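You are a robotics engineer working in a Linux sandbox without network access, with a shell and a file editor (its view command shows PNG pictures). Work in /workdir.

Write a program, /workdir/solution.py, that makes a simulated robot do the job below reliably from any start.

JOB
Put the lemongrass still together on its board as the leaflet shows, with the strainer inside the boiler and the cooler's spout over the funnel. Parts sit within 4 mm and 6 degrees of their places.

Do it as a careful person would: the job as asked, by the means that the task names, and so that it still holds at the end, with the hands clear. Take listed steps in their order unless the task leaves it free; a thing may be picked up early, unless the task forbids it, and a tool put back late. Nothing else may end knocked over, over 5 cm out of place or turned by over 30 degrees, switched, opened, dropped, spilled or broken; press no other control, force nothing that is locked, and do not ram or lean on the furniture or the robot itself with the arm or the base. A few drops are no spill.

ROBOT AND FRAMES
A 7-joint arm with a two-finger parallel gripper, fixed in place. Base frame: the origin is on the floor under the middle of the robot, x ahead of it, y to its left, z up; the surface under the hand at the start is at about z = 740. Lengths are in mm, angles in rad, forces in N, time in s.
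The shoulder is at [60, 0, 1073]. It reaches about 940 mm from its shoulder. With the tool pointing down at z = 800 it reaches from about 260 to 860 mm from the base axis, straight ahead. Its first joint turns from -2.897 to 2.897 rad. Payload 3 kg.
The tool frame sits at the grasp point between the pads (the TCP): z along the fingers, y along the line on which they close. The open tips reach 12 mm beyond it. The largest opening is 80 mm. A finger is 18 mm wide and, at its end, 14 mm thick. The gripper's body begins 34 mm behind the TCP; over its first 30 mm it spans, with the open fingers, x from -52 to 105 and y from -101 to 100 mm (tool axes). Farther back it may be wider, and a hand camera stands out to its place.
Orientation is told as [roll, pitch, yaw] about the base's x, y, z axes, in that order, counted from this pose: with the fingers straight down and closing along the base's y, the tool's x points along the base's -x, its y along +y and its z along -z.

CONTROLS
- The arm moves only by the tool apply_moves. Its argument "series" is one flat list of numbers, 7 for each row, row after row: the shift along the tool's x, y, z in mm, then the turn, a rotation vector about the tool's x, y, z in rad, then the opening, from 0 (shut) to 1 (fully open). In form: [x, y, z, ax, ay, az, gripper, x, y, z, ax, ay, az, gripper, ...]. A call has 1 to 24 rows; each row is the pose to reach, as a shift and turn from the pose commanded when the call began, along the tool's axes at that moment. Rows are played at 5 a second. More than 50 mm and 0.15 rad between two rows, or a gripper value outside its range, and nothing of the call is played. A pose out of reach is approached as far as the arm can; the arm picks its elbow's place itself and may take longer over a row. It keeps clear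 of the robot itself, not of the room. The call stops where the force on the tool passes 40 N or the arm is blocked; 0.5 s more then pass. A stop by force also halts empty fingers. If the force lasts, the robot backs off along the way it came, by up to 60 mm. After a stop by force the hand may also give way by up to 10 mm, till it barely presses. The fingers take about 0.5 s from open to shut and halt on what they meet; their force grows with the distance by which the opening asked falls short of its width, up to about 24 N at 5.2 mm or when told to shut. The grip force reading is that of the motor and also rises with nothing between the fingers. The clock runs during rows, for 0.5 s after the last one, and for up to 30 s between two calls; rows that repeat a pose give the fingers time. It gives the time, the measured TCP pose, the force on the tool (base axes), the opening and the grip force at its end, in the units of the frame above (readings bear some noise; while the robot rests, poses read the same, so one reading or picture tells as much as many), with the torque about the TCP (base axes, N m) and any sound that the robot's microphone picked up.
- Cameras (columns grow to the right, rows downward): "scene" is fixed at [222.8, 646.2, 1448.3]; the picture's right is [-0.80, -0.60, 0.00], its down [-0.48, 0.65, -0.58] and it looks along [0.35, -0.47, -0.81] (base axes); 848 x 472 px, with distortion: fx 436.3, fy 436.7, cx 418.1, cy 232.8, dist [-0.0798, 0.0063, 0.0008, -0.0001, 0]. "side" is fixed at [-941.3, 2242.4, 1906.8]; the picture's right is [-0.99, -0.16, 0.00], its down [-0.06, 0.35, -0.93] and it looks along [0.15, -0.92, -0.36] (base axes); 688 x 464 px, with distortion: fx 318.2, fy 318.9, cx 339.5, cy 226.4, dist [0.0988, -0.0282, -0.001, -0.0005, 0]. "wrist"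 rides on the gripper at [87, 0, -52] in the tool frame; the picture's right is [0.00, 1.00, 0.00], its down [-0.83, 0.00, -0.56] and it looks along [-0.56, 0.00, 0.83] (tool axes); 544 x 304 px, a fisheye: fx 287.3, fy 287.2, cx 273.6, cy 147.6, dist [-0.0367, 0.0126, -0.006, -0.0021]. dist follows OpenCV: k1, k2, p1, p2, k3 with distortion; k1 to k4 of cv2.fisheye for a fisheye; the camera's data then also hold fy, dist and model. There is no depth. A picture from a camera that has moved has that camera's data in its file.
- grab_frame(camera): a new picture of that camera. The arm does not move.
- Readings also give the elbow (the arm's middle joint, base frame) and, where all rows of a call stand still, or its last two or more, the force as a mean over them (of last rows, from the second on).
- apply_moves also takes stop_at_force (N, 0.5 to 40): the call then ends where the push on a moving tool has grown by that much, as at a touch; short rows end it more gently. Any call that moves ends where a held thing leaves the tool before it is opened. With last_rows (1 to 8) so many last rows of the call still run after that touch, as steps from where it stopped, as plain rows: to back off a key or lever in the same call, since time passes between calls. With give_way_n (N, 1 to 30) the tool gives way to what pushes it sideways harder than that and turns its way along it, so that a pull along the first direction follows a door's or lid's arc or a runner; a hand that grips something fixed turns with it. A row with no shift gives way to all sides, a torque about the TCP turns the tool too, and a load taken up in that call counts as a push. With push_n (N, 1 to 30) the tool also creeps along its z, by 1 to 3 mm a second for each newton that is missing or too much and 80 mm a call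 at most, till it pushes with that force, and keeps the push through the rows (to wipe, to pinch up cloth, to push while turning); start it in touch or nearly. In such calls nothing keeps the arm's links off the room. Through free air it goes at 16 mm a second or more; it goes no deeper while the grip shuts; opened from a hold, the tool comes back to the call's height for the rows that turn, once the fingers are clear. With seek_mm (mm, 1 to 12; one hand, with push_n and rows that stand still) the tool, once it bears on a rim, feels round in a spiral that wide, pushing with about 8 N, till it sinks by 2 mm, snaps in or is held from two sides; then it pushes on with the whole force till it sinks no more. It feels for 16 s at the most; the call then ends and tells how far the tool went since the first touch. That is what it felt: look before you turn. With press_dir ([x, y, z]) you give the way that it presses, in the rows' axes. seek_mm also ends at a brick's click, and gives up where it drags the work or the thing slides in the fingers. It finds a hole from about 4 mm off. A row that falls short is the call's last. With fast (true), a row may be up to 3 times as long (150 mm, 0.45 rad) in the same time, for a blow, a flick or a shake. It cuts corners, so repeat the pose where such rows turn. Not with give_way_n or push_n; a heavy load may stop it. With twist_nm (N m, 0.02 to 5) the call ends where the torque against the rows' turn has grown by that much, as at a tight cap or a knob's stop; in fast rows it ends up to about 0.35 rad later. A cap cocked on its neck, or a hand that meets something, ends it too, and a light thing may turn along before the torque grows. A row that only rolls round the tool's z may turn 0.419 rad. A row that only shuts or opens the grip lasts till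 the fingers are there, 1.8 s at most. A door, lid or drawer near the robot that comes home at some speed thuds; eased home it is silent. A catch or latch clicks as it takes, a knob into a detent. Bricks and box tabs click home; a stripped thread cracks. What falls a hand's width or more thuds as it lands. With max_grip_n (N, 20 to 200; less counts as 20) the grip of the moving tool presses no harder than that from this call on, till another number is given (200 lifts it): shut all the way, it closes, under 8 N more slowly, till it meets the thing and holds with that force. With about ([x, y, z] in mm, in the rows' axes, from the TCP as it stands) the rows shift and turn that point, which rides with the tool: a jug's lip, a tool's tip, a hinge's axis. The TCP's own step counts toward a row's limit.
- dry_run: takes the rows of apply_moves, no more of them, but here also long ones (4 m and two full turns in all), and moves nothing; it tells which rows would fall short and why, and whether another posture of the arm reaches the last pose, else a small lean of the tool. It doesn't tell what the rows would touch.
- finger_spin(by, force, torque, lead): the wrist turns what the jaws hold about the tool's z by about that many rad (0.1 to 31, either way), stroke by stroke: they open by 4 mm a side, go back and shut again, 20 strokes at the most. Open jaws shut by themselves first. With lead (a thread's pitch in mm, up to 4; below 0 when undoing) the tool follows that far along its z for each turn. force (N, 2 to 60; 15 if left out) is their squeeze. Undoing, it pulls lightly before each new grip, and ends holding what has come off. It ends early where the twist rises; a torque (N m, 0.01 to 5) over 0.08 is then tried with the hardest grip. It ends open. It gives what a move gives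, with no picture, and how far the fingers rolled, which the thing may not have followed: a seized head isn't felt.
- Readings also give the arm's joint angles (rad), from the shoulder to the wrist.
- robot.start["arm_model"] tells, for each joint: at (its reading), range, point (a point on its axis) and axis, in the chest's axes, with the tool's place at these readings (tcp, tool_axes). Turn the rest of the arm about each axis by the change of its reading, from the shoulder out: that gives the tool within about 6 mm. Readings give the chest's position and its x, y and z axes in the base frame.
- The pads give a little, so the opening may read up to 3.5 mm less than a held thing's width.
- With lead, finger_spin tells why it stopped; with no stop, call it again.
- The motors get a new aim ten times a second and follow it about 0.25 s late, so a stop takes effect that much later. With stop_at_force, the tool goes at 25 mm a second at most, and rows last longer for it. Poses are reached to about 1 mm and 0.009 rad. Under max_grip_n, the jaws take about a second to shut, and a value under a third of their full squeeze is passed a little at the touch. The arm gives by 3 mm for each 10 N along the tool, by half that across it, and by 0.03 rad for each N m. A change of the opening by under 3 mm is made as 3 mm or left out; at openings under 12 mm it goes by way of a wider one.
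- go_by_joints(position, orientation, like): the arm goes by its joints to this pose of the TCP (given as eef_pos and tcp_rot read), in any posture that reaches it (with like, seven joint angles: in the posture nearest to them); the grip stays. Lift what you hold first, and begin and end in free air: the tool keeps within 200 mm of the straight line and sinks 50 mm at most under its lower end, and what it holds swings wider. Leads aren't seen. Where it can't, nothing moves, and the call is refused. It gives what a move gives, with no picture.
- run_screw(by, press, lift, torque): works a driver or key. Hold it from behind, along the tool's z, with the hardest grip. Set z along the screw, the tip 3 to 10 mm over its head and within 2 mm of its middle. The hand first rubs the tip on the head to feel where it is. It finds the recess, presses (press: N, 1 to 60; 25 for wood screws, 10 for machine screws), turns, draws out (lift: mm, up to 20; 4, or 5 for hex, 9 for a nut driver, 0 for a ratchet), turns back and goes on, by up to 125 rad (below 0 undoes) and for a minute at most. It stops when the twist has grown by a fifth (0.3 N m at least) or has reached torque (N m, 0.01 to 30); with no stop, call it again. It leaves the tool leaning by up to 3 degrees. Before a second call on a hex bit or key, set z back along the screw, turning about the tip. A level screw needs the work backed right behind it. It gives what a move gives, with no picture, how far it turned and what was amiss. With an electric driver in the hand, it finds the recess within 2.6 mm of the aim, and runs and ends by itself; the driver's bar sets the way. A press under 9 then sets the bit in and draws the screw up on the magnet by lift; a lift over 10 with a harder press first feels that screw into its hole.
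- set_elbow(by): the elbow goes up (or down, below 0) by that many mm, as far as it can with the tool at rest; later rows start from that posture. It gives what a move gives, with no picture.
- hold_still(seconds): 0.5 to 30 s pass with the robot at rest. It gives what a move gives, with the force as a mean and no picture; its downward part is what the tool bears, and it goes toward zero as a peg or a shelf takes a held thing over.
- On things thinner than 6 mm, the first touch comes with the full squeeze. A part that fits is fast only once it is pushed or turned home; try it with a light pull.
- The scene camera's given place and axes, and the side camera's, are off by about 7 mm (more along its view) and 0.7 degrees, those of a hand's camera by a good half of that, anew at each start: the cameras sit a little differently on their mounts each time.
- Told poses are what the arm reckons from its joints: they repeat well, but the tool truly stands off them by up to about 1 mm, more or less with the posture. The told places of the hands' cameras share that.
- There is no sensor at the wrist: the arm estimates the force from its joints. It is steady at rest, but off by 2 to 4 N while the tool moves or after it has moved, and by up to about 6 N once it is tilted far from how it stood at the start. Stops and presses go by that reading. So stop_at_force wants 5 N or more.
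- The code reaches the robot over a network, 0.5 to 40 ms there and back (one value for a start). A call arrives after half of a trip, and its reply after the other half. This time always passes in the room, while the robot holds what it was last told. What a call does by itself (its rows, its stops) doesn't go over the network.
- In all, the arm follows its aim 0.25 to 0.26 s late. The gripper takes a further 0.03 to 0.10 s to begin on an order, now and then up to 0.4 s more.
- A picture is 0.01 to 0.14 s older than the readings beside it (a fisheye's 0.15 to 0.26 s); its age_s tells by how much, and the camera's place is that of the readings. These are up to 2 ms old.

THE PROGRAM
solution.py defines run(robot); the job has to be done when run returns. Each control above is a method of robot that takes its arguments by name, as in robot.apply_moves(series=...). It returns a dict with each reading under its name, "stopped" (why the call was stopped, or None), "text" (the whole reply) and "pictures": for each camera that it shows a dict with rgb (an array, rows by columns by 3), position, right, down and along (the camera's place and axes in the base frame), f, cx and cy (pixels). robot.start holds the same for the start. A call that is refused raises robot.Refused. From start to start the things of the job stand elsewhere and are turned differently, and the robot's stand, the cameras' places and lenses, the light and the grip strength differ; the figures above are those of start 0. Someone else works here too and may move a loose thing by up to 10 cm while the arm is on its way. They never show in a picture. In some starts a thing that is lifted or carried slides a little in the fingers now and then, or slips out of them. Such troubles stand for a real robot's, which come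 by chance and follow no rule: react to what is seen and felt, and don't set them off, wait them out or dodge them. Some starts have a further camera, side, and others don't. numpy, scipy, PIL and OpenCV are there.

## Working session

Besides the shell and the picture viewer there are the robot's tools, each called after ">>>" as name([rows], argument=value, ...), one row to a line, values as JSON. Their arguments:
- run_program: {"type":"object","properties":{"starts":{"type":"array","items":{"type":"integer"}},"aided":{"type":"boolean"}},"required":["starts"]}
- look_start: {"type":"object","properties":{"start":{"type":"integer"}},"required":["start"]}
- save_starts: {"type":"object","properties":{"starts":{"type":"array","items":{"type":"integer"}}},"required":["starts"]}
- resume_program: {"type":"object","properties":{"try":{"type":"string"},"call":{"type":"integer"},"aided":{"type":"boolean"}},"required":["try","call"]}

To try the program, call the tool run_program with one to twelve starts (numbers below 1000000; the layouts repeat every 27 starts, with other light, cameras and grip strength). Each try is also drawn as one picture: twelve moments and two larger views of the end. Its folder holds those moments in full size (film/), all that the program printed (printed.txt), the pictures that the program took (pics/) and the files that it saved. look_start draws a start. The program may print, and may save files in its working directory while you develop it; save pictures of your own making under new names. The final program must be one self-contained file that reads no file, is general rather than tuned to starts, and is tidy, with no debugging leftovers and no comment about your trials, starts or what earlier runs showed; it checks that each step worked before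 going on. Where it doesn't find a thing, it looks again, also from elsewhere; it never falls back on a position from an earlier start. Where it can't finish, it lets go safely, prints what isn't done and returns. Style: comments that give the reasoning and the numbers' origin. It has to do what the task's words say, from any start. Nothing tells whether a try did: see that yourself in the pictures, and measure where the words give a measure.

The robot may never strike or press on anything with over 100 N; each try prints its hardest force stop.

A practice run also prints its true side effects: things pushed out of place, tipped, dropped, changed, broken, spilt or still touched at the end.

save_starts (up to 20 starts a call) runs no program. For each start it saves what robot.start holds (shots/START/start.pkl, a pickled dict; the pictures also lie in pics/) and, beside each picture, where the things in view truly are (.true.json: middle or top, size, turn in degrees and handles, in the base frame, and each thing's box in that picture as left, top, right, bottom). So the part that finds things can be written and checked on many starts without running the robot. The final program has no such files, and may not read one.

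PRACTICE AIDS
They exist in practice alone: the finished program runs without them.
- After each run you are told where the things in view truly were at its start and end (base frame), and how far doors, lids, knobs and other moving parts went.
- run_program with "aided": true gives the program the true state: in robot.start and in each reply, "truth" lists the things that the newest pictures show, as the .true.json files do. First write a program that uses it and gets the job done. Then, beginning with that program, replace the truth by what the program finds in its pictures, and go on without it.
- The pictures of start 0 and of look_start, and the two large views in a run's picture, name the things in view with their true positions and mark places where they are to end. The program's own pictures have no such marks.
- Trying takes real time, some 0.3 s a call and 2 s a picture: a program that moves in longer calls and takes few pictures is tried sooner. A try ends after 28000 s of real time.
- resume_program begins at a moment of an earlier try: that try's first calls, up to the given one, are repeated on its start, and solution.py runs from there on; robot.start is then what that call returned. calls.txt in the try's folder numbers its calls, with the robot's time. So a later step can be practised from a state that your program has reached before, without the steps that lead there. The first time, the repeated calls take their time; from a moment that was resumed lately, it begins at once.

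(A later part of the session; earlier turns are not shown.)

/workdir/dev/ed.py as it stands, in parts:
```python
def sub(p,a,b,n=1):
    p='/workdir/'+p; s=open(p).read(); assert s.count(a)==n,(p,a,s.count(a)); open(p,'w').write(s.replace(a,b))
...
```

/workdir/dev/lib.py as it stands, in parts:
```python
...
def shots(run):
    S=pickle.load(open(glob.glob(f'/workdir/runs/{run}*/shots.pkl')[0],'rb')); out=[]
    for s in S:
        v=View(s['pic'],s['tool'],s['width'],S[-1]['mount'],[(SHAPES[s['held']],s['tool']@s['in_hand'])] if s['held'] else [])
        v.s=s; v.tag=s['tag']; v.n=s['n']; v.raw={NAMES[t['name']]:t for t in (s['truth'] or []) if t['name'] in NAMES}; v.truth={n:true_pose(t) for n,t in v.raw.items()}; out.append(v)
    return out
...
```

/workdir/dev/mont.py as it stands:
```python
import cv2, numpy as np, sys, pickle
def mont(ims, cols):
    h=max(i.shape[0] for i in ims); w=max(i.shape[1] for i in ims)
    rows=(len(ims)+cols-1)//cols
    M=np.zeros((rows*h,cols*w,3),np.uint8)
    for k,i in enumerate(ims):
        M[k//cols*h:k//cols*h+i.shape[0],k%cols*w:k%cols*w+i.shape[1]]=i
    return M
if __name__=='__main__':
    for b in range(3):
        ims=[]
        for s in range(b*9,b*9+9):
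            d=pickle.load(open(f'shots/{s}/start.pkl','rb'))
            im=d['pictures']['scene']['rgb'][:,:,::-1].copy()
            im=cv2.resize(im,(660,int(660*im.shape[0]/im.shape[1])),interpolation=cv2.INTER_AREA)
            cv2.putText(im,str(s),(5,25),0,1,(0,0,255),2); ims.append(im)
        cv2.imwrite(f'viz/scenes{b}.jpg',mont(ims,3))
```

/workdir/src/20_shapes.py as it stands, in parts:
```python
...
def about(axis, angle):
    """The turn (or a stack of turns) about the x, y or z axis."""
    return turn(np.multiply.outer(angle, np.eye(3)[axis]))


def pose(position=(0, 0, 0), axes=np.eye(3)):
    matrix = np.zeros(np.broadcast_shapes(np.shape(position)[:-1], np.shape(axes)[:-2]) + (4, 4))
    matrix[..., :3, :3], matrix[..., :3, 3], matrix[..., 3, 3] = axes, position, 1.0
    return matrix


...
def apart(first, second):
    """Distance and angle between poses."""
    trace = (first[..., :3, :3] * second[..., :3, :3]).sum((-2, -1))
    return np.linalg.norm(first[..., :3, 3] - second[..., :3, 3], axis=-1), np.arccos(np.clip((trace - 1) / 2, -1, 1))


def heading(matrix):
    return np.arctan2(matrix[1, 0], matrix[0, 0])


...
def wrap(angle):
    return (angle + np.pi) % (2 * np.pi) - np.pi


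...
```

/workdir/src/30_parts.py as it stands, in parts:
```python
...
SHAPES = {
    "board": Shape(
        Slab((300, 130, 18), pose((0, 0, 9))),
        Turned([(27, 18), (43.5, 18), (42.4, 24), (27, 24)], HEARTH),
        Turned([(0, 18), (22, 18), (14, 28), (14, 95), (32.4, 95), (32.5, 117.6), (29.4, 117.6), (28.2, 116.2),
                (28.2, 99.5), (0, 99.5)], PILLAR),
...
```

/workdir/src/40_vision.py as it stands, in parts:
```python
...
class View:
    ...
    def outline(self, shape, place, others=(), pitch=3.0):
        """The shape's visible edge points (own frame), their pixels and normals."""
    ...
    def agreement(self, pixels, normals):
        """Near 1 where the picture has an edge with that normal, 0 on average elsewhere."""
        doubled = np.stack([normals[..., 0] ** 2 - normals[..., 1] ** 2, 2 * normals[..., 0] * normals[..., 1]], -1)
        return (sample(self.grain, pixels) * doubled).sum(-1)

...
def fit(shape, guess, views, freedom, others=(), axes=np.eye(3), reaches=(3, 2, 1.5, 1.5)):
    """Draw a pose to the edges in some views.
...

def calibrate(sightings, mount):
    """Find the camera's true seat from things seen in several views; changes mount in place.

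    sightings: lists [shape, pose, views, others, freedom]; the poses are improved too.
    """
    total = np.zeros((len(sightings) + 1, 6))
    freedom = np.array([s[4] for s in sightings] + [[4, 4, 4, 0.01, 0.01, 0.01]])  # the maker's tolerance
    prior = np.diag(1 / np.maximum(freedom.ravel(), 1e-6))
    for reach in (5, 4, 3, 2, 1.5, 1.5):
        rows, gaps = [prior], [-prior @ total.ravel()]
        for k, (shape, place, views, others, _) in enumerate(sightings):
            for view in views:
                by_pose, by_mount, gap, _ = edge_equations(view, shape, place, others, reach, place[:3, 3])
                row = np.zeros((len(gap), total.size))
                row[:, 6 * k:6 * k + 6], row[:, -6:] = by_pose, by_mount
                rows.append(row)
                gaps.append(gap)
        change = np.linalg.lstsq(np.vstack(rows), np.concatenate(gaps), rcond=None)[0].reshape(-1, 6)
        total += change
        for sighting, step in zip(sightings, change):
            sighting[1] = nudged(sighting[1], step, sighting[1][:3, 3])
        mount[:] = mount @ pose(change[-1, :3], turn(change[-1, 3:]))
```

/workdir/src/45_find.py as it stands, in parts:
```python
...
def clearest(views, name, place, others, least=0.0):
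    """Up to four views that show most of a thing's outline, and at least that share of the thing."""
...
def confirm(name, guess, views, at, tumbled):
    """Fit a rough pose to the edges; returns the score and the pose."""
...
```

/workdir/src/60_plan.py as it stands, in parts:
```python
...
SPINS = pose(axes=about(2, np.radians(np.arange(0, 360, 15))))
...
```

```bash
cd /workdir; cat src/80_job.py
```

```text
# ----------------------------------------------------------------------------
# The job.
# ----------------------------------------------------------------------------

HARD = 8.0       # a grip that costs more is worth an extra move to avoid
SEATED = 2.5     # mm; the height at which a part bears is known to about 1 mm
# Where to try next when a part lands on a rim: the narrowest clearances are about 1.5 mm a side.
RETRIES = [(0, 0), (0, 0)] + [(r * np.cos(a), r * np.sin(a)) for r in (1.8, 3.5) for a in np.radians([0, 180, 60, 240, 120, 300])]


class Job(Scene):
    def __init__(self, robot):
        super().__init__(robot)
        self.moves = collections.Counter()  # how often each part was taken
        self.failed = []                    # tool poses at which something went wrong
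        self.grip = self.origin = None      # how the held part was taken, and its pose then
        self.trail = []                     # the tool's poses on its way since

    def approach(self, name, grip):
        """Bring the open fingers round a part, looking twice on the way; False if it isn't there."""
        for back, span in (STANDOFF * 3 / 4, 8), (STANDOFF / 4, 4):
            view = self.look()
            if not self.locate(name, [view], span):
                return False
            self.notice([view])
            if self.lost:
                return False
            self.follow([straight(self.arm.tool, backed(self.at[name] @ grip.tool, back))])
        tool = self.at[name] @ grip.tool
        return self.arm.creep_to(tool, 4, 10) or apart(self.arm.tool, tool)[0] < 2.5

    def take(self, name, grip):
        arm, standoff = self.arm, backed(grip.place @ grip.tool, STANDOFF)
        self.at[name] = grip.place
        self.travel(standoff, grip.opening)
        if self.approach(name, grip):
            arm.shut_on(grip.width)
        if arm.opening or not grip.width - 5 < arm.width < grip.width + 2:
            if not self.lost:
                self.failed.append(grip.place @ grip.tool)
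                self.lose(name)
            arm.set_fingers(grip.opening)
            arm.slide_to(standoff, stride=10)
            raise Trouble(f"the {name} could not be taken: things are not where they were")
        # The fingers have drawn the part to their middle.
        band = min((band.frame for band in PARTS[name].holds if band.width == grip.width),
                   key=lambda frame: apart(self.at[name] @ frame, arm.tool)[0])
        aside = carry(inverse(arm.tool) @ self.at[name], band[:3, 3])[1]
        self.origin = shifted(self.at.pop(name), -aside * arm.tool[:3, 1])
        self.portrait = Portrait(self.look(), SHAPES[name], self.origin)
        self.held, self.grip, self.in_hand = name, grip, inverse(arm.tool) @ self.origin
        self.done.discard(name)
        self.faint.discard(name)
        self.moves[name] += 1
        self.trail = [shifted(arm.tool, UP * LIFT)]
        self.follow([straight(arm.tool, self.trail[0])])
        self.check_hand(self.look())

    def bring(self, goals, rise):
        """Carry the held part to above the goal that suits its grip best; returns that goal and a picture."""
        for _ in range(3):
            grip = inverse(self.in_hand)
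            cost = strain(goals, grip, self.grip.opening, rise, self.obstacles(), self.failed)
            if not np.isfinite(cost.min()):
                raise Trouble(f"the {self.held} cannot be put down as it is held")
            goal = goals[np.argmin(cost + 0.4 * apart(goals @ grip, self.arm.tool)[1])]
            legs = self.way_to(shifted(goal, UP * rise) @ grip)
            self.trail += [tool for leg in legs for tool in leg]
            # An empty board may have been pushed aside meanwhile, so the first part goes ready for a touch.
            self.follow(legs, **({} if self.done else {"stop_at_force": 12}))
            view = self.look()
            self.check_hand(view)
            if misfit(self.held, self.arm.tool @ self.in_hand, goal)[1] < 0.08:
                return goal, view
        raise Trouble(f"the {self.held} keeps swinging in the fingers")

    def dropped(self):
        return "left the tool" in (self.arm.stopped or "") or self.arm.width < max(self.grip.width - 7, 1)

    def fallen(self):
        """Where the part that has left the fingers would be after a straight fall."""
        places = shifted(self.arm.tool @ self.in_hand, np.outer(np.arange(0, -400, -3), UP))
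        skin = np.insert(SHAPES[self.held].skin, 3, 0, axis=1)
        return places[np.argmax(riding_gaps(places, skin, self.obstacles()) < -2)]

    def lower(self, goal):
        """Lower the held part towards a goal until it bears; returns how far above the goal that was."""
        arm, tool = self.arm, goal @ inverse(self.in_hand)
        self.follow([straight(arm.tool, shifted(tool, UP * max(arm.tool[2, 3] - tool[2, 3], 6)))])
        if arm.creep_to(shifted(tool, UP * 5), 2.5, 6):
            arm.creep_to(shifted(tool, -UP * 12), 1, 6)
        if self.dropped():
            raise Trouble(f"the {self.held} left the fingers")
        if arm.tool[2, 3] - tool[2, 3] > SEATED:  # it may only have slid in the fingers
            self.check_hand(self.look())
        return (arm.tool @ self.in_hand)[2, 3] - goal[2, 3]

    def release(self, place):
        name, self.held = self.held, None
        self.at[name] = place
        self.arm.set_fingers(self.grip.opening)
        self.follow([straight(self.arm.tool, backed(self.arm.tool, STANDOFF / 4))])
        self.follow([straight(self.arm.tool, backed(self.arm.tool, STANDOFF * 3 / 4))])
        if not self.locate(name, [self.look()], 4) or apart(self.at[name], place)[0] > 3:
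            self.lose(name)
            raise Trouble(f"the {name} did not stay where it was put")

    def put_in(self):
        name, rise = self.held, PARTS[self.held].rise
        goal, view = self.bring(spun(name, seat_of(name, self.at)), rise)
        for count, offset in enumerate(RETRIES):
            if count < 2:
                if count:
                    view = self.look()
                # The held part may hide most of a seat, so one that can't be made out gets a try all the same.
                if not all([self.locate(support, [view], 5) for support in supports(name)]) and (count or not self.done):
                    raise Trouble(f"the {name}'s seat is not where it was")
            seat = seat_of(name, self.at)
            goal = pose(seat[:3, 3] + (*offset, 0), (goal if is_round(name) else seat)[:3, :3])
            self.short = self.lower(goal)
            if self.short < -SEATED - 1:
                break  # it went past its seat, so it is not held as it was thought to be
            if self.short < min(PARTS[name].rim / 2, 10):  # a deep seat leaves room for a slide that was not seen
                self.release(goal)
                return self.done.add(name)
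            self.follow([straight(self.arm.tool, shifted(self.arm.tool, UP * 8))])
        raise Trouble(f"the {name} does not go in")

    def put_down(self, goals):
        goal, _ = self.bring(goals, ROOM)
        if self.lower(goal) > 2 * SEATED:
            raise Trouble(f"something is in the way under the {self.held}")
        self.release(goal)

    def put_back(self):
        """Return the held part to where it came from, by the way that has just proved clear."""
        self.failed += [self.arm.tool, self.origin @ inverse(self.in_hand)]
        distances, angles = apart(np.array(self.trail), self.arm.tool)
        self.trail = self.trail[:np.argmin(distances + 100 * angles) + 1]
        self.follow([np.array([self.arm.tool, *self.trail[::-1]])])
        self.check_hand(self.look())
        level = carry(self.origin, SHAPES[self.held].skin)[:, 2].min()
        place = resting(self.held, self.trail[0] @ self.in_hand, level)
        self.lower(place)
        self.release(place)

    def finished_still(self):
        at = dict(self.at)
        for name in PARTS:
            at[name] = at[name] if name in self.done else seat_of(name, at)
        return at

    def spare_places(self, name, attitudes):
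        """Poses for a part on free spots of the table that are in easy reach, also once the still stands."""
        lines = [np.arange(-h, h, 25) for h in self.half]
        spots = carry(self.table, np.stack(np.meshgrid(*lines, [0]), -1).reshape(-1, 3))
        taken = [(other, place) for at in (self.at, self.finished_still()) for other, place in at.items()
                 if other != name]
        skins = np.vstack([carry(place, SHAPES[other].skin[::6])[:, :2] for other, place in taken])
        free = np.array([np.linalg.norm(skins - spot[:2], axis=1).min() for spot in spots]) - SHAPES[name].radius
        cost = (abs(np.linalg.norm(spots[:, :2], axis=1) - 560) / 100 + np.linalg.norm(spots - self.at[name][:3, 3], axis=1) / 300
                + 8 * np.exp(-free / 50) + 8 * np.exp(-self.inland(spots) / 50))
        chosen = []
        for spot in spots[np.argsort(cost)]:
            if len(chosen) < 3 and all(np.linalg.norm(spot - other) > 90 for other in chosen):
                chosen.append(spot)
        places = pose(np.array(chosen))[:, None] @ SPINS
        places = places[:, :, None] @ pose(axes=attitudes) @ pose(-SHAPES[name].middle)
        return resting(name, places.reshape(-1, 4, 4), TABLE)

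    def plan_aside(self, name, attitudes=np.eye(3)[None], spare=9.0):
        goals = self.spare_places(name, attitudes)
        return best_grip(name, self.at[name], goals, self.obstacles(name), self.failed, spare), goals

    def set_aside(self, name, grip, goals):
        if grip is NO_GRIP:
            raise Trouble(f"the {name} cannot be reached")
        self.take(name, grip)
        self.put_down(goals)

    def cost_in_turn(self, name):
        """What a part will cost once those before it are in the still."""
        still, order = self.finished_still(), list(PARTS)
        at = {**self.at, **{other: still[other] for other in order[:order.index(name)]}}
        things = [(SHAPES[other], at[other]) for other in at if other != name] + self.bounds()
        return best_grip(name, at[name], spun(name, still[name]), things, for_seat=True).cost

    def fetch_early(self, todo):
        """Bring forward a part that the growing still would put out of reach; True if one was moved."""
        for name in todo[1:]:
            if self.moves[name] or lean(self.at[name]) > 0.1:
                continue
            later = self.cost_in_turn(name)
            if later > HARD:
                grip, goals = self.plan_aside(name)
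                if grip.cost < later - 2:
                    self.set_aside(name, grip, goals)
                    return True
        return False

    def detours(self, name):
        """Attitudes in which a part may be put down on the way, and what remains to be done from there."""
        tilt = lean(self.at[name])
        yield np.eye(3)[None], 3 if tilt > 0.1 else 1 + 2 * self.moves[name]
        if tilt > 0.1:  # it may be easier to stand it up on a free spot
            yield about(1, np.array([tilt, -tilt])) if is_round(name) else self.at[name][None, :3, :3], 7 + self.moves[name]
        if tilt > 2:  # the hand cannot turn it over in one go
            yield about(1, np.radians([90, -90])), 7

    def install(self, name):
        """Put a part in, or take a step towards that: stand it up, or clear the way to it."""
        if not is_round(name) or lean(self.at[name]) > 0.01:
            self.study(name)
        goals = spun(name, seat_of(name, self.at))
        for spare in (9.0, 4.0):
            grip = best_grip(name, self.at[name], goals, self.obstacles(name), self.failed, spare, for_seat=True)
            cost, places = grip.cost, None
            for attitudes, rest in self.detours(name) if cost > HARD else ():
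                aside, spots = self.plan_aside(name, attitudes, spare)
                if aside.cost + rest < cost:
                    grip, cost, places = aside, aside.cost + rest, spots
            if grip is not NO_GRIP:
                self.take(name, grip)
                return self.put_in() if places is None else self.put_down(places)
        self.clear_way(name)

    def clear_way(self, name):
        """Set aside the nearest of the loose parts without which a part could be taken."""
        loose = sorted(set(PARTS) - self.done - {name}, key=lambda other: apart(self.at[other], self.at[name])[0])
        places = self.spare_places(name, about(1, np.array([0, 1, -1]) * lean(self.at[name])))
        for gone in [[other] for other in loose[:4]] + [loose[:4]]:
            if best_grip(name, self.at[name], places, self.obstacles(name, *gone), spare=4.0) is not NO_GRIP:
                for other in gone:
                    grip, spots = self.plan_aside(other)
                    if grip is not NO_GRIP and self.moves[other] < 3:
                        return self.set_aside(other, grip, spots)
        self.lose(name)  # a closer look may show that it lies otherwise
        raise Trouble(f"the {name} cannot be reached")

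    def seated(self, name):
        """Whether a part is in its place; a fit to a few pictures is good to about 1.5 mm and 2 degrees."""
        if not all(other in self.at and (other in self.done or other == "board") for other in supports(name)):
            return False
        distance, angle = misfit(name, self.at[name], seat_of(name, self.at))
        return distance < 3.8 and angle < np.radians(5.5)

    def inspect(self):
        """Look at the still from all round; what is not in its place no longer counts as done."""
        top = max(self.at[name][2, 3] for name in self.done | {"board"})
        views = self.look_around(np.append(self.at["board"][:2, 3], (top + TABLE) / 2 + 20), 290, 5, list(self.at))
        before = self.at["board"]
        if not self.locate("board", views, 12):
            self.lose("board")
            return views
        for name in self.done:
            self.at[name] = self.at["board"] @ inverse(before) @ self.at[name]
        sound = set()  # what carries a part that is unmoved is in its place too, however little of it shows
        for name in reversed(PARTS):
            if name in self.done and (name in sound or self.examine(name, views)):
                sound.update((name, *supports(name)))
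        for name in PARTS:
            if name in self.done - sound and not self.seated(name):
                self.done.discard(name)
        return views

    def recover(self):
        """After trouble: free the hand, find what has gone, and see whether the still has suffered."""
        if self.held and self.dropped():
            self.lost[self.held], self.held = self.fallen(), None
        elif self.held:
            self.put_back()
        views = self.overview(0)
        self.notice(views)
        if self.done and "board" in self.at:
            views += self.inspect()
        while self.lost:
            name = min(self.lost, key=SEARCH_ORDER.index)
            last, fits = self.lost[name], name in PARTS and all(other in self.at for other in supports(name))
            self.seek(name, views, [last, seat_of(name, self.at)] if fits else [last])
            if name == "board" and self.done:
                for part in self.done:
                    self.at[part] = self.at["board"] @ inverse(last) @ self.at[part]
                self.inspect()
        for name in PARTS:  # it may have fallen into its place
            if name not in self.done and self.seated(name):
                self.done.add(name)

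    def uppermost(self, name):
        """The last of the parts that keep a part from going in or out, or None."""
        top = None
        while name in UNDER:
            name = UNDER[name]
            if apart(self.at[name], seat_of(name, self.at))[0] < 25:
                top = name
        return top

    def build(self):
        troubled = False
        for _ in range(40):
            try:
                if troubled:
                    self.recover()
                if len(self.done) == len(PARTS):
                    self.inspect()
                todo, troubled = [name for name in PARTS if name not in self.done], bool(self.lost)
                if not todo:
                    return
                if troubled:
                    continue
                if top := self.uppermost(todo[0]):
                    self.set_aside(top, *self.plan_aside(top))
                elif not self.fetch_early(todo):
                    self.install(todo[0])
            except Trouble as trouble:
                self.note(trouble)
                troubled = True
```

```bash
cd /workdir; cat dev/t_run.py dev/lib.py dev/ed.py dev/sum.sh dev/build.sh; ls runs
```

```text
import pickle, time, traceback
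NAMES={'still board':'board','spirit lamp':'lamp','black pot stand':'stand','copper boiler':'boiler','lemongrass strainer':'strainer','copper dome':'dome','amber bottle':'bottle','small funnel':'funnel','copper cooler':'cooler','copper pipe':'pipe','thermometer':'thermometer','drilled block':'block','leaflet':'leaflet'}
def true_pose(t):
    n=NAMES[t['name']]; y=np.radians(t['yaw']); P=upright(*t['centre'][:2],t['foot_top_z'][0],y)
    if n=='cooler': P=P@pose((-24,0,0))
    return P
F=open('log.txt','w'); J=open('joints.txt','w')
def log(*a): print(*a,file=F,flush=True)
def f1(v): return '('+' '.join('%.1f'%x for x in v)+')'
class Spy:
    """Passes calls on; keeps the truth for the log only."""
    def __init__(s,r): s.r=r; s.start=r.start; s.Refused=r.Refused; s.T={}; s.raw={}; s.note(r.start); s.shots=[]; s.n=0; s.last=r.start; s.tag=''; s.hook=None
    def note(s,rep):
        for t in rep.get('truth') or []:
            if t['name'] in NAMES: s.T[NAMES[t['name']]]=true_pose(t); s.raw[NAMES[t['name']]]=t
    def grab_frame(s,**k):
        rep=s.r.grab_frame(**k); s.n+=1; s.note(rep); j=s.job
        s.shots.append(dict(pic=rep['pictures']['wrist'],truth=rep.get('truth'),tool=j.arm.tool,width=j.arm.width,held=j.held,in_hand=j.in_hand,at=dict(j.at),lost=dict(j.lost),done=set(j.done),blue=j.blue,table=j.table,half=j.half,mount=j.mount.copy(),n=s.n,tag=s.tag)); return rep
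    def go_by_joints(s,**k):
        q=s.last['joint angles']; rep=s.r.go_by_joints(**k); s.n+=1; s.last=rep; log('      unwind',s.n,f1(q),f1(rep['joint angles']),rep['stopped']); return rep
    def apply_moves(s,**k):
        if s.hook: s.hook(s,k)
        rep=s.r.apply_moves(**k); s.n+=1; s.last=rep
        print(s.n,s.tag.replace(' ','_'),int(bool(s.job.held)),*rep['eef_pos'],*rep['tcp_rot'],*rep['joint angles'],*rep['elbow'],file=J,flush=True)
        extra=[l for l in rep['text'].split('\n') if not l.startswith(('t:','eef_pos','tcp_rot','contact_force','moment','width','grasp_force','joint','elbow','chest','mean','stops so far'))]
        if rep['stopped'] or any(extra): log('      call',s.n,'t',rep['t'],'|'.join(extra).replace('the force on the tool changed by as much as was asked; the commanded pose now lies on the row\'s line, as far along as the tool got','force')[:130],'F',rep['contact_force'],'w',rep['width'])
        return rep
_catch=Arm.catch_up
def catch(s,tool):
    if not s.stopped: log('      catch up','%.1f %.3f'%apart(s.tool,tool),f1(s.joints))
    return _catch(s,tool)
Arm.catch_up=catch
class Dev(Job):
    troubles=0
    def err(s,name,place):
        T=s.robot.T.get(name)
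        if T is None: return 'tilt %.0f'%np.degrees(lean(place))
        t=s.robot.raw[name]
        if t['tilt']>4: return 'mid %s true %s tilt %.0f/%d'%(f1(carry(place,SHAPES[name].middle)),f1(t['centre']),np.degrees(lean(place)),t['tilt'])
        return 'err '+f1((place-T)[:3,3])+('' if is_round(name) else ' yaw %.1f'%np.degrees(wrap(heading(place)-heading(T))))+' tilt %.0f/%d'%(np.degrees(lean(place)),t['tilt'])
    def note(s,t):
        log('TROUBLE',s.robot.n,str(t)[:75],f1(s.arm.tool[:3,3])); s.troubles+=1
        if s.troubles>7: raise RuntimeError('too many')
    def locate(s,name,*a):
        was=s.at[name]; ok=super().locate(name,*a)
        log('   locate',s.robot.n,name,ok,'%.2f'%s.score,'moved',f1((s.at[name]-was)[:3,3]),s.err(name,s.at[name])); return ok
    def check_hand(s,view):
        was=s.in_hand; ok=super().check_hand(view) or ""
        log('   hand',s.robot.n,ok,'%.2f'%s.score,'slid',f1((s.in_hand-was)[:3,3]),f1(np.degrees(Rotation.from_matrix(s.in_hand[:3,:3]@was[:3,:3].T).as_rotvec())),s.err(s.held,view.tool@s.in_hand),'w',s.arm.width); return ok
    def examine(s,name,views):
        was=s.at[name]; ok=super().examine(name,views); p=s.at.get(name,s.lost.get(name))
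        d,a=misfit(name,p,seat_of(name,s.at)) if all(o in s.at for o in supports(name)) else (-1,0)
        log('   examine',s.robot.n,name,ok,'%.2f'%s.score,'misfit %.1f %.1f'%(d,np.degrees(a)),s.err(name,p)); return ok
    def lose(s,name):
        log('   lose',s.robot.n,name,s.err(name,s.at[name])); return super().lose(name)
    def put_back(s):
        log('   back'); return super().put_back()
    def inspect(s):
        s.robot.tag='inspect'; return super().inspect()
    def study(s,name):
        s.robot.tag='study '+name; r=super().study(name); log('   study',s.robot.n,name,'%.2f'%s.score,s.err(name,s.at[name])); return r
    def seek(s,name,*a):
        s.robot.tag='seek '+name; r=super().seek(name,*a); log('   seek',s.robot.n,name,'%.2f'%s.score,s.err(name,s.at[name])); return r
    def take(s,name,grip):
        s.robot.tag=name; log(name,'call',s.robot.n,'t',s.robot.last['t'],'cost %.1f lean %.0f pitch %.0f width %.0f'%(grip.cost,np.degrees(np.pi-lean(grip.place@grip.tool)),np.degrees(np.pi-lean(grip.tool)),grip.width)); return super().take(name,grip)
    def lower(s,goal):
        r=super().lower(goal); log('   lower %.1f'%r); return r
    def put_down(s,goals):
        log('   aside'); return super().put_down(goals)
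    def release(s,place):
        n=s.held; super().release(place); T=s.robot.T
        if n in T and 'board' in T: log('   rel',f1(carry(inverse(T['board']),T[n][:3,3])),'yaw %.0f'%np.degrees(wrap(heading(T[n])-heading(T['board']))))
def run(robot):
    spy=Spy(robot); job=spy.job=Dev(spy); spy.tag='survey'; t0=time.process_time()
    if 'HOOK' in globals(): spy.hook=HOOK
    try:
        job.survey()
        log('survey',spy.n,'cpu %.0f'%(time.process_time()-t0),'mount',f1(job.mount[:3,3]),f1(np.degrees(Rotation.from_matrix(job.mount[:3,:3]).as_rotvec())),' '.join(n[:4]+' '+job.err(n,job.at[n]) for n in job.at if n in spy.T and (apart(job.at[n],spy.T[n])[0]>2.5 or n in('cooler','pipe'))))
        job.build(); job.stand_back(); T=spy.T; log('final',' '.join('%s %.1f'%(n[:4],misfit(n,T[n],seat_of(n,T))[0]) for n in PARTS))
    except Exception: log(traceback.format_exc()); print('crash')
    print(len(job.done),job.troubles); log('end',len(job.done),'t',spy.last['t'],'cpu %.0f'%(time.process_time()-t0))
    pickle.dump(spy.shots,open('shots.pkl','wb'))
import glob, pickle, sys, os
for f in sorted(glob.glob('/workdir/src/*.py')):
    exec(compile(open(f).read(),f,'exec'))
sys.path.insert(0,'/workdir/dev')
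from mont import mont
from base import rpy2R
NAMES={'still board':'board','spirit lamp':'lamp','black pot stand':'stand','copper boiler':'boiler','lemongrass strainer':'strainer','copper dome':'dome','amber bottle':'bottle','small funnel':'funnel','copper cooler':'cooler','copper pipe':'pipe','thermometer':'thermometer','drilled block':'block','leaflet':'leaflet'}
def true_pose(t):
    n=NAMES[t['name']]; y=np.radians(t['yaw']); P=upright(*t['centre'][:2],t['foot_top_z'][0],y)
    if n=='cooler': P=P@pose((-24,0,0))
    return P
def load(run):
    S=pickle.load(open(f'/workdir/runs/{run}/shots.pkl','rb')); mount=np.eye(4); out=[]
    for tag,r in S:
        if 'arm' not in r: continue
        v=View(r['pictures']['wrist'],pose(r['arm']['eef_pos'],rpy2R(r['arm']['tcp_rot'])),r['arm'].get('width',80),mount)
        v.tag=NAMES.get(tag,tag); v.truth={NAMES[t['name']]:true_pose(t) for t in r['truth'] if t['name'] in NAMES}; out.append(v)
    return out,mount
def draw(v,items,sc=4,crop=None,pad=12,size=None):
    px=[v.outline(s,p,o,2.5)[1:] for s,p,o in items]
    allp=np.vstack([p for p,n in px]+[np.zeros((0,2))])
    H,W=v.rgb.shape[:2]
    if crop is None and len(allp): crop=[max(0,int(allp[:,0].min()-pad)),max(0,int(allp[:,1].min()-pad)),min(W,int(allp[:,0].max()+pad)),min(H,int(allp[:,1].max()+pad))]
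    if crop is None: crop=[0,0,W,H]
    if size: sc=size/max(crop[2]-crop[0],crop[3]-crop[1])
    im=(v.rgb*(0.6+0.4*v.free[...,None]))[crop[1]:crop[3],crop[0]:crop[2],::-1].astype(np.uint8)
    im=cv2.resize(im,None,fx=sc,fy=sc,interpolation=cv2.INTER_CUBIC)
    for p,n in px:
        if not len(p): continue
        gap,cl=v.edge_near(p,n,1.5)
        for q,g,c in zip(p,gap,cl):
            cv2.circle(im,tuple(np.rint(((q-crop[:2]+0.5)*sc-0.5)*8).astype(int)),8,(0,255,0) if c>0.3 and abs(g)<0.6 else (255,0,255),-1,cv2.LINE_AA,3)
    return np.ascontiguousarray(im[::-1,::-1])
def shots(run):
    S=pickle.load(open(glob.glob(f'/workdir/runs/{run}*/shots.pkl')[0],'rb')); out=[]
    for s in S:
        v=View(s['pic'],s['tool'],s['width'],S[-1]['mount'],[(SHAPES[s['held']],s['tool']@s['in_hand'])] if s['held'] else [])
        v.s=s; v.tag=s['tag']; v.n=s['n']; v.raw={NAMES[t['name']]:t for t in (s['truth'] or []) if t['name'] in NAMES}; v.truth={n:true_pose(t) for n,t in v.raw.items()}; out.append(v)
    return out
def show(V,cols=4,w=480,fn='a',overlay=False):
    ims=[]
    for v in V:
        if overlay:
            at=dict(v.s['at']); th=[(SHAPES[n],p) for n,p in at.items()]
            im=draw(v,[(s,p,th) for s,p in th+v.load],sc=w/544,crop=[0,0,544,304])
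        else: im=np.ascontiguousarray(cv2.resize(v.rgb[::-1,::-1,::-1].astype(np.uint8),(w,int(w*304/544)),interpolation=cv2.INTER_AREA if w<544 else cv2.INTER_CUBIC))
        cv2.putText(im,f'{v.n} {v.tag}',(4,16),0,0.55,(0,0,255),2); ims.append(im)
    cv2.imwrite(f'/workdir/viz/{fn}.jpg',mont(ims,cols))
def surveys(fn='/workdir/dev/surveys.pkl'):
    for name,pics,T in pickle.load(open(fn,'rb')):
        m=np.eye(4); yield name,[View(p,p['tool'],80,m) for p in pics],T,m
def sub(p,a,b,n=1):
    p='/workdir/'+p; s=open(p).read(); assert s.count(a)==n,(p,a,s.count(a)); open(p,'w').write(s.replace(a,b))
def between(p,a,b,new):
    p='/workdir/'+p; s=open(p).read(); i=s.index(a); j=s.index(b,i) if b else len(s); open(p,'w').write(s[:i]+new+s[j:])
#!/bin/bash
# usage: sum.sh RUN
for d in /workdir/runs/$1_start*; do echo "== $(basename $d) $(grep -h '^end' $d/log.txt) $(grep -h '^final' $d/log.txt | tr ' ' '\n' | grep '^[0-9]' | sort -n | tail -1)"; grep "TROUBLE\|Error\|   seek\|   lose" $d/log.txt | sed 's/the arm stopped short (stopped in row//; s/ the command.*//' | cut -c1-${2:-120} | head -${3:-8}; done
#!/bin/bash
# usage: build.sh [extra dev files]  -> solution.py
cd /workdir; cat src/*.py "$@" > solution.py; python3 -c "import ast;ast.parse(open('solution.py').read())" && wc -l solution.py
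002_start1
004_start26
005_start20
006_start22
007_start20
008_start15
009_start27
009_start28
009_start29
009_start30
009_start31
009_start32
009_start33
009_start34
009_start35
009_start36
009_start37
009_start38
010_start0
011_start3
012_start11
012_start13
012_start14
012_start16
012_start17
012_start18
012_start7
012_start9
013_start0
013_start21
014_start1
014_start2
014_start4
014_start5
014_start6
014_start8
015_start1
015_start10
015_start12
015_start2
015_start5
015_start6
016_start12
017_start12
018_start1
018_start10
018_start12
018_start19
018_start23
018_start24
019_start24
020_start24
021_start24
022_start0
022_start11
022_start12
022_start13
022_start14
022_start3
022_start7
022_start9
023_start15
023_start16
023_start17
023_start9
024_start9
025_start15
025_start18
025_start20
025_start21
025_start22
025_start24
025_start25
025_start26
025_start9
```

View /workdir/start0/pics/000_scene.png

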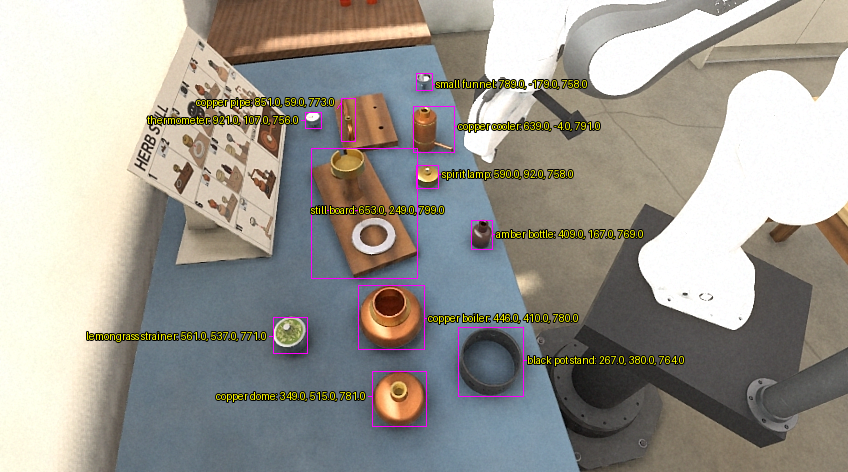

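```bash
cd /workdir; cut -c1-150 runs/025_start25/log.txt | head -12; grep -n "study\|examine.*cool\|locate.*cooler" runs/025_start25/log.txt | cut -c1-130 | head -20; cat dev/cache_surveys.py dev/layouts.py | head -40
```

```text
      unwind 13 (0.0 -0.6 -0.5 2.4 -0.3 1.2 0.3) (-0.4 -0.5 -0.2 2.4 -0.1 1.2 0.1) None
      unwind 27 (0.9 0.2 0.6 1.7 -0.1 1.3 0.1) (1.4 0.2 0.1 1.7 -0.0 1.3 0.0) None
      unwind 46 (0.9 0.2 -0.7 1.7 0.2 1.3 -0.1) (0.3 0.2 -0.1 1.7 0.0 1.3 -0.0) None
      unwind 85 (0.5 0.2 0.6 1.7 -0.1 1.3 0.1) (1.0 0.2 0.1 1.7 -0.0 1.3 0.0) None
survey 87 cpu 48 mount (-1.2 -0.8 2.8) (0.1 -0.5 -0.3) leaf err (2.9 9.5 -0.0) yaw -0.2 tilt 0/0 cool err (0.3 1.3 0.3) yaw 143.8 tilt 0/0 pipe err (1
lamp call 87 t 199.4 cost 4.2 lean 0 pitch 0 width 50
   locate 90 lamp True 0.70 moved (0.7 -0.0 0.0) err (-0.3 0.5 -0.1) tilt 0/0
   locate 92 lamp True 0.72 moved (-0.0 0.6 0.0) err (-0.3 1.1 -0.1) tilt 0/0
   hand 98  0.81 slid (-0.2 0.0 0.0) (-0.2 -0.2 0.0) err (-0.1 -0.1 -0.1) tilt 0/0 w 48.6
   hand 101  0.70 slid (0.2 -0.2 -0.1) (-0.2 0.4 0.1) err (0.3 0.3 -0.1) tilt 0/0 w 48.6
   locate 101 board True 0.59 moved (1.3 -0.3 0.0) err (0.3 0.8 -0.3) yaw -0.1 tilt 0/0
      call 104 t 250.2 stopped in row 7: force F [0.0, -0.2, 2.6] w 48.6
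100:   study 304 cooler 0.64 err (0.2 1.5 0.0) yaw 4.7 tilt 0/0
102:   locate 306 cooler True 0.68 moved (0.3 0.3 -0.0) err (0.5 1.7 -0.0) yaw 4.6 tilt 0/0
103:   locate 308 cooler True 0.71 moved (0.1 -0.1 -0.0) err (0.6 1.7 -0.0) yaw 4.6 tilt 0/0
109:   locate 325 cooler True 0.67 moved (0.9 1.1 -0.0) err (-0.2 0.8 -0.3) yaw 4.8 tilt 0/0
115:   examine 351 cooler True 0.51 misfit 1.4 0.0 err (-0.4 0.8 -0.3) yaw 5.0 tilt 0/0
126:   examine 431 cooler True 0.49 misfit 1.4 0.0 err (-0.3 0.9 -0.3) yaw 5.0 tilt 0/0
133:   study 485 pipe 0.32 err (-84.1 427.3 12.9) yaw 144.1 tilt 101/0
139:   examine 512 cooler True 0.52 misfit 1.4 0.0 err (-0.4 0.8 -0.3) yaw 5.0 tilt 0/0
147:   study 562 pipe 0.35 err (-86.8 429.6 22.0) yaw 138.4 tilt 109/0
152:   examine 587 cooler True 0.48 misfit 1.4 0.0 err (-0.3 0.8 -0.3) yaw 4.9 tilt 0/0
160:   study 641 pipe 0.32 err (-96.5 439.6 22.3) yaw 140.1 tilt 115/0
165:   examine 665 cooler True 0.49 misfit 1.4 0.0 err (-0.4 0.8 -0.3) yaw 5.0 tilt 0/0
179:   examine 745 cooler True 0.44 misfit 1.4 0.0 err (-0.4 0.9 -0.3) yaw 5.0 tilt 0/0
186:   study 770 pipe 0.37 err (-2.0 5.1 -1.1) yaw 4.6 tilt 0/0
193:   locate 787 cooler True 0.65 moved (0.5 -0.3 0.0) err (0.0 0.6 -0.3) yaw 5.0 tilt 0/0
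198:   locate 792 cooler True 0.59 moved (0.4 -0.6 0.0) err (0.4 -0.0 -0.3) yaw 5.1 tilt 0/0
from lib import *
from mosaic import surveys
out=[]
for name,V,m in surveys():
    T={}
    for v in V:
        for n,p in v.truth.items(): T.setdefault(n,p)
    pics=[]
    for v in V:
        pics.append(dict(rgb=v.rgb.astype(np.uint8),position=v.told[:3,3],right=v.told[:3,0],down=v.told[:3,1],along=v.told[:3,2],f=v.focal[0],fy=v.focal[1],cx=v.centre[0],cy=v.centre[1],dist=list(v.bend[:-1][::-1]),tool=v.tool))
    out.append((name,pics,T)); print(name,[n for n in SHAPES if n not in T],end='; ')
pickle.dump(out,open('surveys.pkl','wb'))
from lib import *
import json,time
def layout(s):
    T={}
    for f in glob.glob(f'/workdir/shots/{s}/pics/*.true.json')+glob.glob(f'/workdir/shots/{s+27}/pics/*.true.json'):
        for t in json.load(open(f))['things']:
            if t['name'] in NAMES: T.setdefault(NAMES[t['name']],true_pose(t))
    for run in glob.glob(f'/workdir/runs/*_start{s+27}/shots.pkl'):
        for tag,r in pickle.load(open(run,'rb'))[:10]:
            for t in r['truth']:
                if t['name'] in NAMES: T.setdefault(NAMES[t['name']],true_pose(t))
    return T
def goal(at,n):
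    p=PARTS[n]; return upright(*carry(at[p.on] if n!='pipe' else upright(*at['dome'][:3,3],heading(at['board'])),p.seat),heading(at['board']))
if __name__=='__main__':
  for s in (map(int,sys.argv[1:]) if sys.argv[1:] else range(27)):
    at=layout(s); out=[]; t0=time.time()
    miss=[n for n in SHAPES if n not in at]
    if 'board' not in at: print(s,'no board'); continue
    for n,p in PARTS.items():
        g=goal(at,n); goals=g@SPINS if p.round else g[None]
        if n in at:
            others=[(SHAPES[m],q) for m,q in at.items() if m!=n]
            b=best_grip(n,at[n],goals,others)
            if b is None: out.append(n[:4]+':NONE')
            else:
                grip,w=b; G,c=best_goal(n,grip,w,goals,others)
                pick=at[n]@grip; c0=strain(pick[None],w,LIFT,[],others)[0]
```

```bash
cd /workdir/dev; cat > t_yaw.py <<'EOF'
from lib import *
import itertools
def twirl(shape, place, views, others, span=0.3, step=0.015):
    best=[]
    angles=np.arange(-span,span+1e-6,step)
    score=np.zeros(len(angles))
    for view in views:
        for k,a in enumerate(angles):
            _,px,nm=view.outline(shape,place@pose(axes=about(2,a)),others)
            score[k]+=view.agreement(px,nm).sum()
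    return angles,score
for d in sorted(glob.glob('/workdir/runs/02[2-5]*')):
    run=os.path.basename(d)
    if not os.path.exists(d+'/shots.pkl'): continue
    V=shots(run)
    S=[v for v in V if v.tag=='study cooler'][:4]
    if len(S)<4: continue
    at=dict(S[-1].s['at']); T=[v.truth['cooler'] for v in S if 'cooler' in v.truth][0]
    oth={n:p for n,p in at.items() if n!='cooler'}; others=[(SHAPES[n],p) for n,p in oth.items()]
    sc,place=max((confirm('cooler',g,S,oth,True) for g in at['cooler']@SPINS),key=lambda e:e[0])
    e0=np.degrees(wrap(heading(place)-heading(T)))
    ang,s=twirl(SHAPES['cooler'],place,S,others)
    p2=place@pose(axes=about(2,ang[s.argmax()]))
    p3,sc3=fit(SHAPES['cooler'],p2,S,[1,1,1,.02,.02,.02],others,reaches=(2,1.5))
    srt=np.sort(s)
    print(run,'%.2f e0 %.1f -> %.1f -> %.1f (%.2f)'%(sc,e0,np.degrees(wrap(heading(p2)-heading(T))),np.degrees(wrap(heading(p3)-heading(T))),sc3),'peak %.0f'%(s.max()-np.median(s)),'second %.0f'%(s[abs(ang-ang[s.argmax()])>0.05].max()-np.median(s)))
EOF
python3 t_yaw.py
```

```text
022_start0 0.65 e0 0.2 -> 0.2 -> 0.2 (0.65) peak 79 second 34
022_start11 0.79 e0 0.5 -> 0.5 -> 0.4 (0.79) peak 86 second 40
022_start12 0.62 e0 0.0 -> 0.0 -> 0.1 (0.62) peak 85 second 37
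022_start13 0.71 e0 0.5 -> 0.5 -> 0.5 (0.71) peak 81 second 30
022_start14 0.75 e0 0.0 -> 0.0 -> 0.1 (0.75) peak 89 second 43
022_start3 0.72 e0 1.0 -> 1.0 -> 1.0 (0.72) peak 71 second 26
022_start7 0.73 e0 -0.3 -> -0.3 -> -0.3 (0.72) peak 67 second 23
023_start15 0.65 e0 0.1 -> 0.1 -> 0.1 (0.65) peak 70 second 25
023_start16 0.76 e0 0.5 -> 0.5 -> 0.5 (0.76) peak 91 second 47
023_start17 0.80 e0 0.2 -> 0.2 -> 0.3 (0.80) peak 91 second 26
025_start15 0.72 e0 0.1 -> 0.1 -> 0.2 (0.72) peak 72 second 24
025_start18 0.85 e0 -0.0 -> -0.0 -> -0.0 (0.85) peak 77 second 34
025_start20 0.63 e0 0.3 -> 0.3 -> 0.3 (0.63) peak 78 second 25
025_start21 0.77 e0 0.0 -> 0.9 -> 0.6 (0.75) peak 94 second 38
025_start22 0.81 e0 0.2 -> -0.6 -> -0.6 (0.81) peak 85 second 31
025_start24 0.70 e0 -0.5 -> -0.5 -> -0.4 (0.70) peak 84 second 36
025_start25 0.64 e0 4.7 -> -0.5 -> -0.4 (0.65) peak 59 second 30
025_start26 0.67 e0 0.6 -> -0.3 -> -0.2 (0.66) peak 80 second 41
```

```bash
cd /workdir/dev; cat > e.py <<'EOF'
from ed import *
sub('src/40_vision.py','''def calibrate(sightings, mount):''','''def twirl(shape, guess, views, others):
    """The turn of a pose about its own axis that fits the edges best.

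    A fit alone can settle with a thin spout's one edge on the other, about 5 degrees off.
    """
    places = guess @ pose(axes=about(2, np.radians(np.arange(-15, 15.1, 0.75))))
    return max(places, key=lambda place: sum(view.agreement(*view.outline(shape, place, others)[1:]).sum() for view in views))


def calibrate(sightings, mount):''')
EOF
python3 e.py; cat > t_yaw2.py <<'EOF'
from lib import *
for d in sorted(glob.glob('/workdir/runs/02[2-5]*')):
    run=os.path.basename(d)
    if not os.path.exists(d+'/shots.pkl'): continue
    V=shots(run)
    I=[v for v in V if v.tag=='inspect' and 'cooler' in v.s['done'] and not v.s['held']]
    if len(I)<5: continue
    S=I[-5:]
    at=dict(S[-1].s['at']); T=[v.truth['cooler'] for v in S if 'cooler' in v.truth][0]
    if 'cooler' not in at: continue
    others=[(SHAPES[n],p) for n,p in at.items() if n!='cooler']
    out=[]
    for off in (0,0.1,-0.15):
        p=twirl(SHAPES['cooler'],at['cooler']@pose(axes=about(2,off)),S,others); out.append('%.1f'%np.degrees(wrap(heading(p)-heading(T))))
    print(run,'%.1f'%np.degrees(wrap(heading(at['cooler'])-heading(T))),*out)
EOF
python3 t_yaw2.py
```

```text
022_start0 1.3 1.3 1.8 1.7
022_start11 -0.8 -0.8 -0.3 -0.3
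022_start12 -0.8 0.7 0.4 0.3
022_start13 -0.0 -0.0 -0.3 -0.4
022_start14 0.1 0.8 0.5 0.5
022_start3 0.7 0.7 0.4 1.1
022_start7 -0.9 0.6 0.3 0.2
023_start15 0.1 0.1 -0.2 0.5
023_start16 0.6 -0.1 0.4 0.3
023_start17 0.7 0.7 0.4 0.3
025_start15 -0.4 -0.4 0.0 -0.0
025_start18 0.2 -0.6 -0.9 -0.9
025_start20 -0.5 -0.5 -0.8 -0.8
025_start21 0.5 0.5 1.0 0.9
025_start22 0.5 0.5 0.2 0.1
025_start24 -0.8 -0.8 -1.1 -1.2
025_start25 5.0 -0.2 -0.5 0.2
025_start26 1.1 -0.4 -0.7 -0.8
```

```bash
cd /workdir/dev; cat > t_hole.py <<'EOF'
from lib import *
HOLES={"pipe":(0,40),"thermometer":(40,-35),"funnel":(-40,-35)}
seen=set()
for d in sorted(glob.glob('/workdir/runs/0[12][0-9]*'))[::-1]:
    run=os.path.basename(d); st=int(run.split('start')[1])%27
    if not os.path.exists(d+'/shots.pkl') or st in seen or int(run[:3])<14: continue
    try: V=shots(run)
    except Exception as e: continue
    S=[v for v in V if v.tag=='survey']; nxt=[v for v in V if v.tag!='survey']
    if not nxt: continue
    seen.add(st); at=dict(nxt[0].s['at']); T={}
    for v in S:
        for n,p in v.truth.items(): T.setdefault(n,p)
    out=[]
    for n,h in HOLES.items():
        if n not in T: continue
        oth={k:p for k,p in at.items() if k not in HOLES or (k!=n and k!='pipe')}
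        inb=T[n][2,3]>742
        r=[]
        for b in SPINS[::12]:
            res=[]
            for f in SPINS[::12 if n=='pipe' else 24]:
                g=at['block']@b@pose((*h,4))@f
                others=[(SHAPES[k],p) for k,p in oth.items()]
                vs=clearest(S,n,g,others)
                p,s=fit(SHAPES[n],g,vs,[1.5,1.5,0,0,0,0.01],others) if vs else (g,0)
                res.append((s,apart(p,T[n])[0],apart(p,T[n])[1]))
            s,dd,aa=max(res); r.append('%.2f%s'%(s,'*%.1f%s'%(dd,'F' if n=='pipe' and aa>1 else '') if dd<10 else ''))
        out.append(n[:4]+('+' if inb else '-')+' '+' '.join(r))
    print(run,len(S),'blk %.1f'%apart(at['block'],T['block'])[0],' | '.join(out))
EOF
python3 t_hole.py
```

```text
025_start9 15 blk 0.4 pipe- 0.17 0.13 | ther+ 0.76*0.8 0.06 | funn- 0.09 0.14
025_start26 15 blk 0.5 pipe+ 0.54*0.7 0.10 | ther- 0.03 0.13 | funn- 0.09 0.17
025_start25 32 blk 1.4 pipe+ 0.03 0.54*2.1 | ther- 0.10 0.02 | funn- 0.06 0.05
025_start24 15 blk 0.4 pipe- 0.13 0.06 | ther- 0.05 0.06 | funn- 0.09 0.13
025_start22 15 blk 1.1 pipe- 0.17 0.15 | ther- 0.03 0.07 | funn+ 0.10 0.78*0.9
025_start21 15 blk 0.8 pipe- 0.10 0.18 | ther- 0.05 0.05 | funn- 0.07 0.08
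025_start20 15 blk 1.0 pipe- 0.09 0.15 | ther- 0.05 0.04 | funn- 0.06 0.08
025_start18 15 blk 1.9 pipe- 0.07 0.19 | ther- 0.09 0.05 | funn- 0.12 0.08
025_start15 15 blk 1.0 pipe+ 0.58*1.5 0.20 | ther- 0.08 0.22 | funn- 0.12 0.32
023_start17 15 blk 1.4 pipe- 0.20 0.11 | ther- 0.04 0.10 | funn- 0.08 0.09
023_start16 18 blk 1.1 pipe- 0.08 0.04 | ther- 0.00 0.05 | funn- 0.06 0.05
022_start7 15 blk 0.8 pipe- 0.10 0.17 | ther- 0.05 0.06 | funn- 0.11 0.09
022_start3 15 blk 1.0 pipe- 0.11 0.21 | ther- 0.06 0.06 | funn- 0.08 0.09
022_start14 15 blk 1.0 pipe- 0.16 0.08 | ther- 0.02 0.06 | funn- 0.07 0.08
022_start13 15 blk 1.0 pipe- 0.14 0.07 | ther- 0.04 0.04 | funn- 0.06 0.09
022_start12 15 blk 0.4 pipe- 0.15 0.06 | ther- 0.03 0.04 | funn- 0.06 0.07
022_start11 15 blk 1.3 pipe- 0.08 0.16 | ther- 0.04 0.05 | funn- 0.11 0.07
022_start0 15 blk 1.0 pipe+ 0.09 0.68*1.7 | ther- 0.16 0.06 | funn- 0.34 0.09
018_start23 15 blk 1.1 pipe- 0.10 0.06 | ther- 0.04 0.03 | funn- 0.05 0.06
018_start19 15 blk 1.1 pipe- 0.09 0.15 | ther- 0.08 0.03 | funn- 0.10 0.07
018_start10 15 blk 1.1 pipe- 0.14 0.08 | ther- 0.07 0.07 | funn- 0.08 0.17
018_start1 15 blk 1.1 pipe- 0.09 0.15 | ther- 0.08 0.03 | funn- 0.10 0.07
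015_start6 15 blk 0.8 pipe- 0.10 0.18 | ther- 0.08 0.06 | funn- 0.09 0.07
015_start5 15 blk 0.9 pipe- 0.14 0.09 | ther- 0.06 0.06 | funn- 0.08 0.08
015_start2 15 blk 0.7 pipe- 0.16 0.08 | ther- 0.05 0.07 | funn- 0.08 0.08
014_start8 21 blk 0.8 pipe- 0.14 0.06 | ther- 0.02 0.06 | funn- 0.08 0.09
014_start4 15 blk 0.6 pipe- 0.13 0.11 | ther- 0.08 0.09 | funn- 0.08 0.13
```

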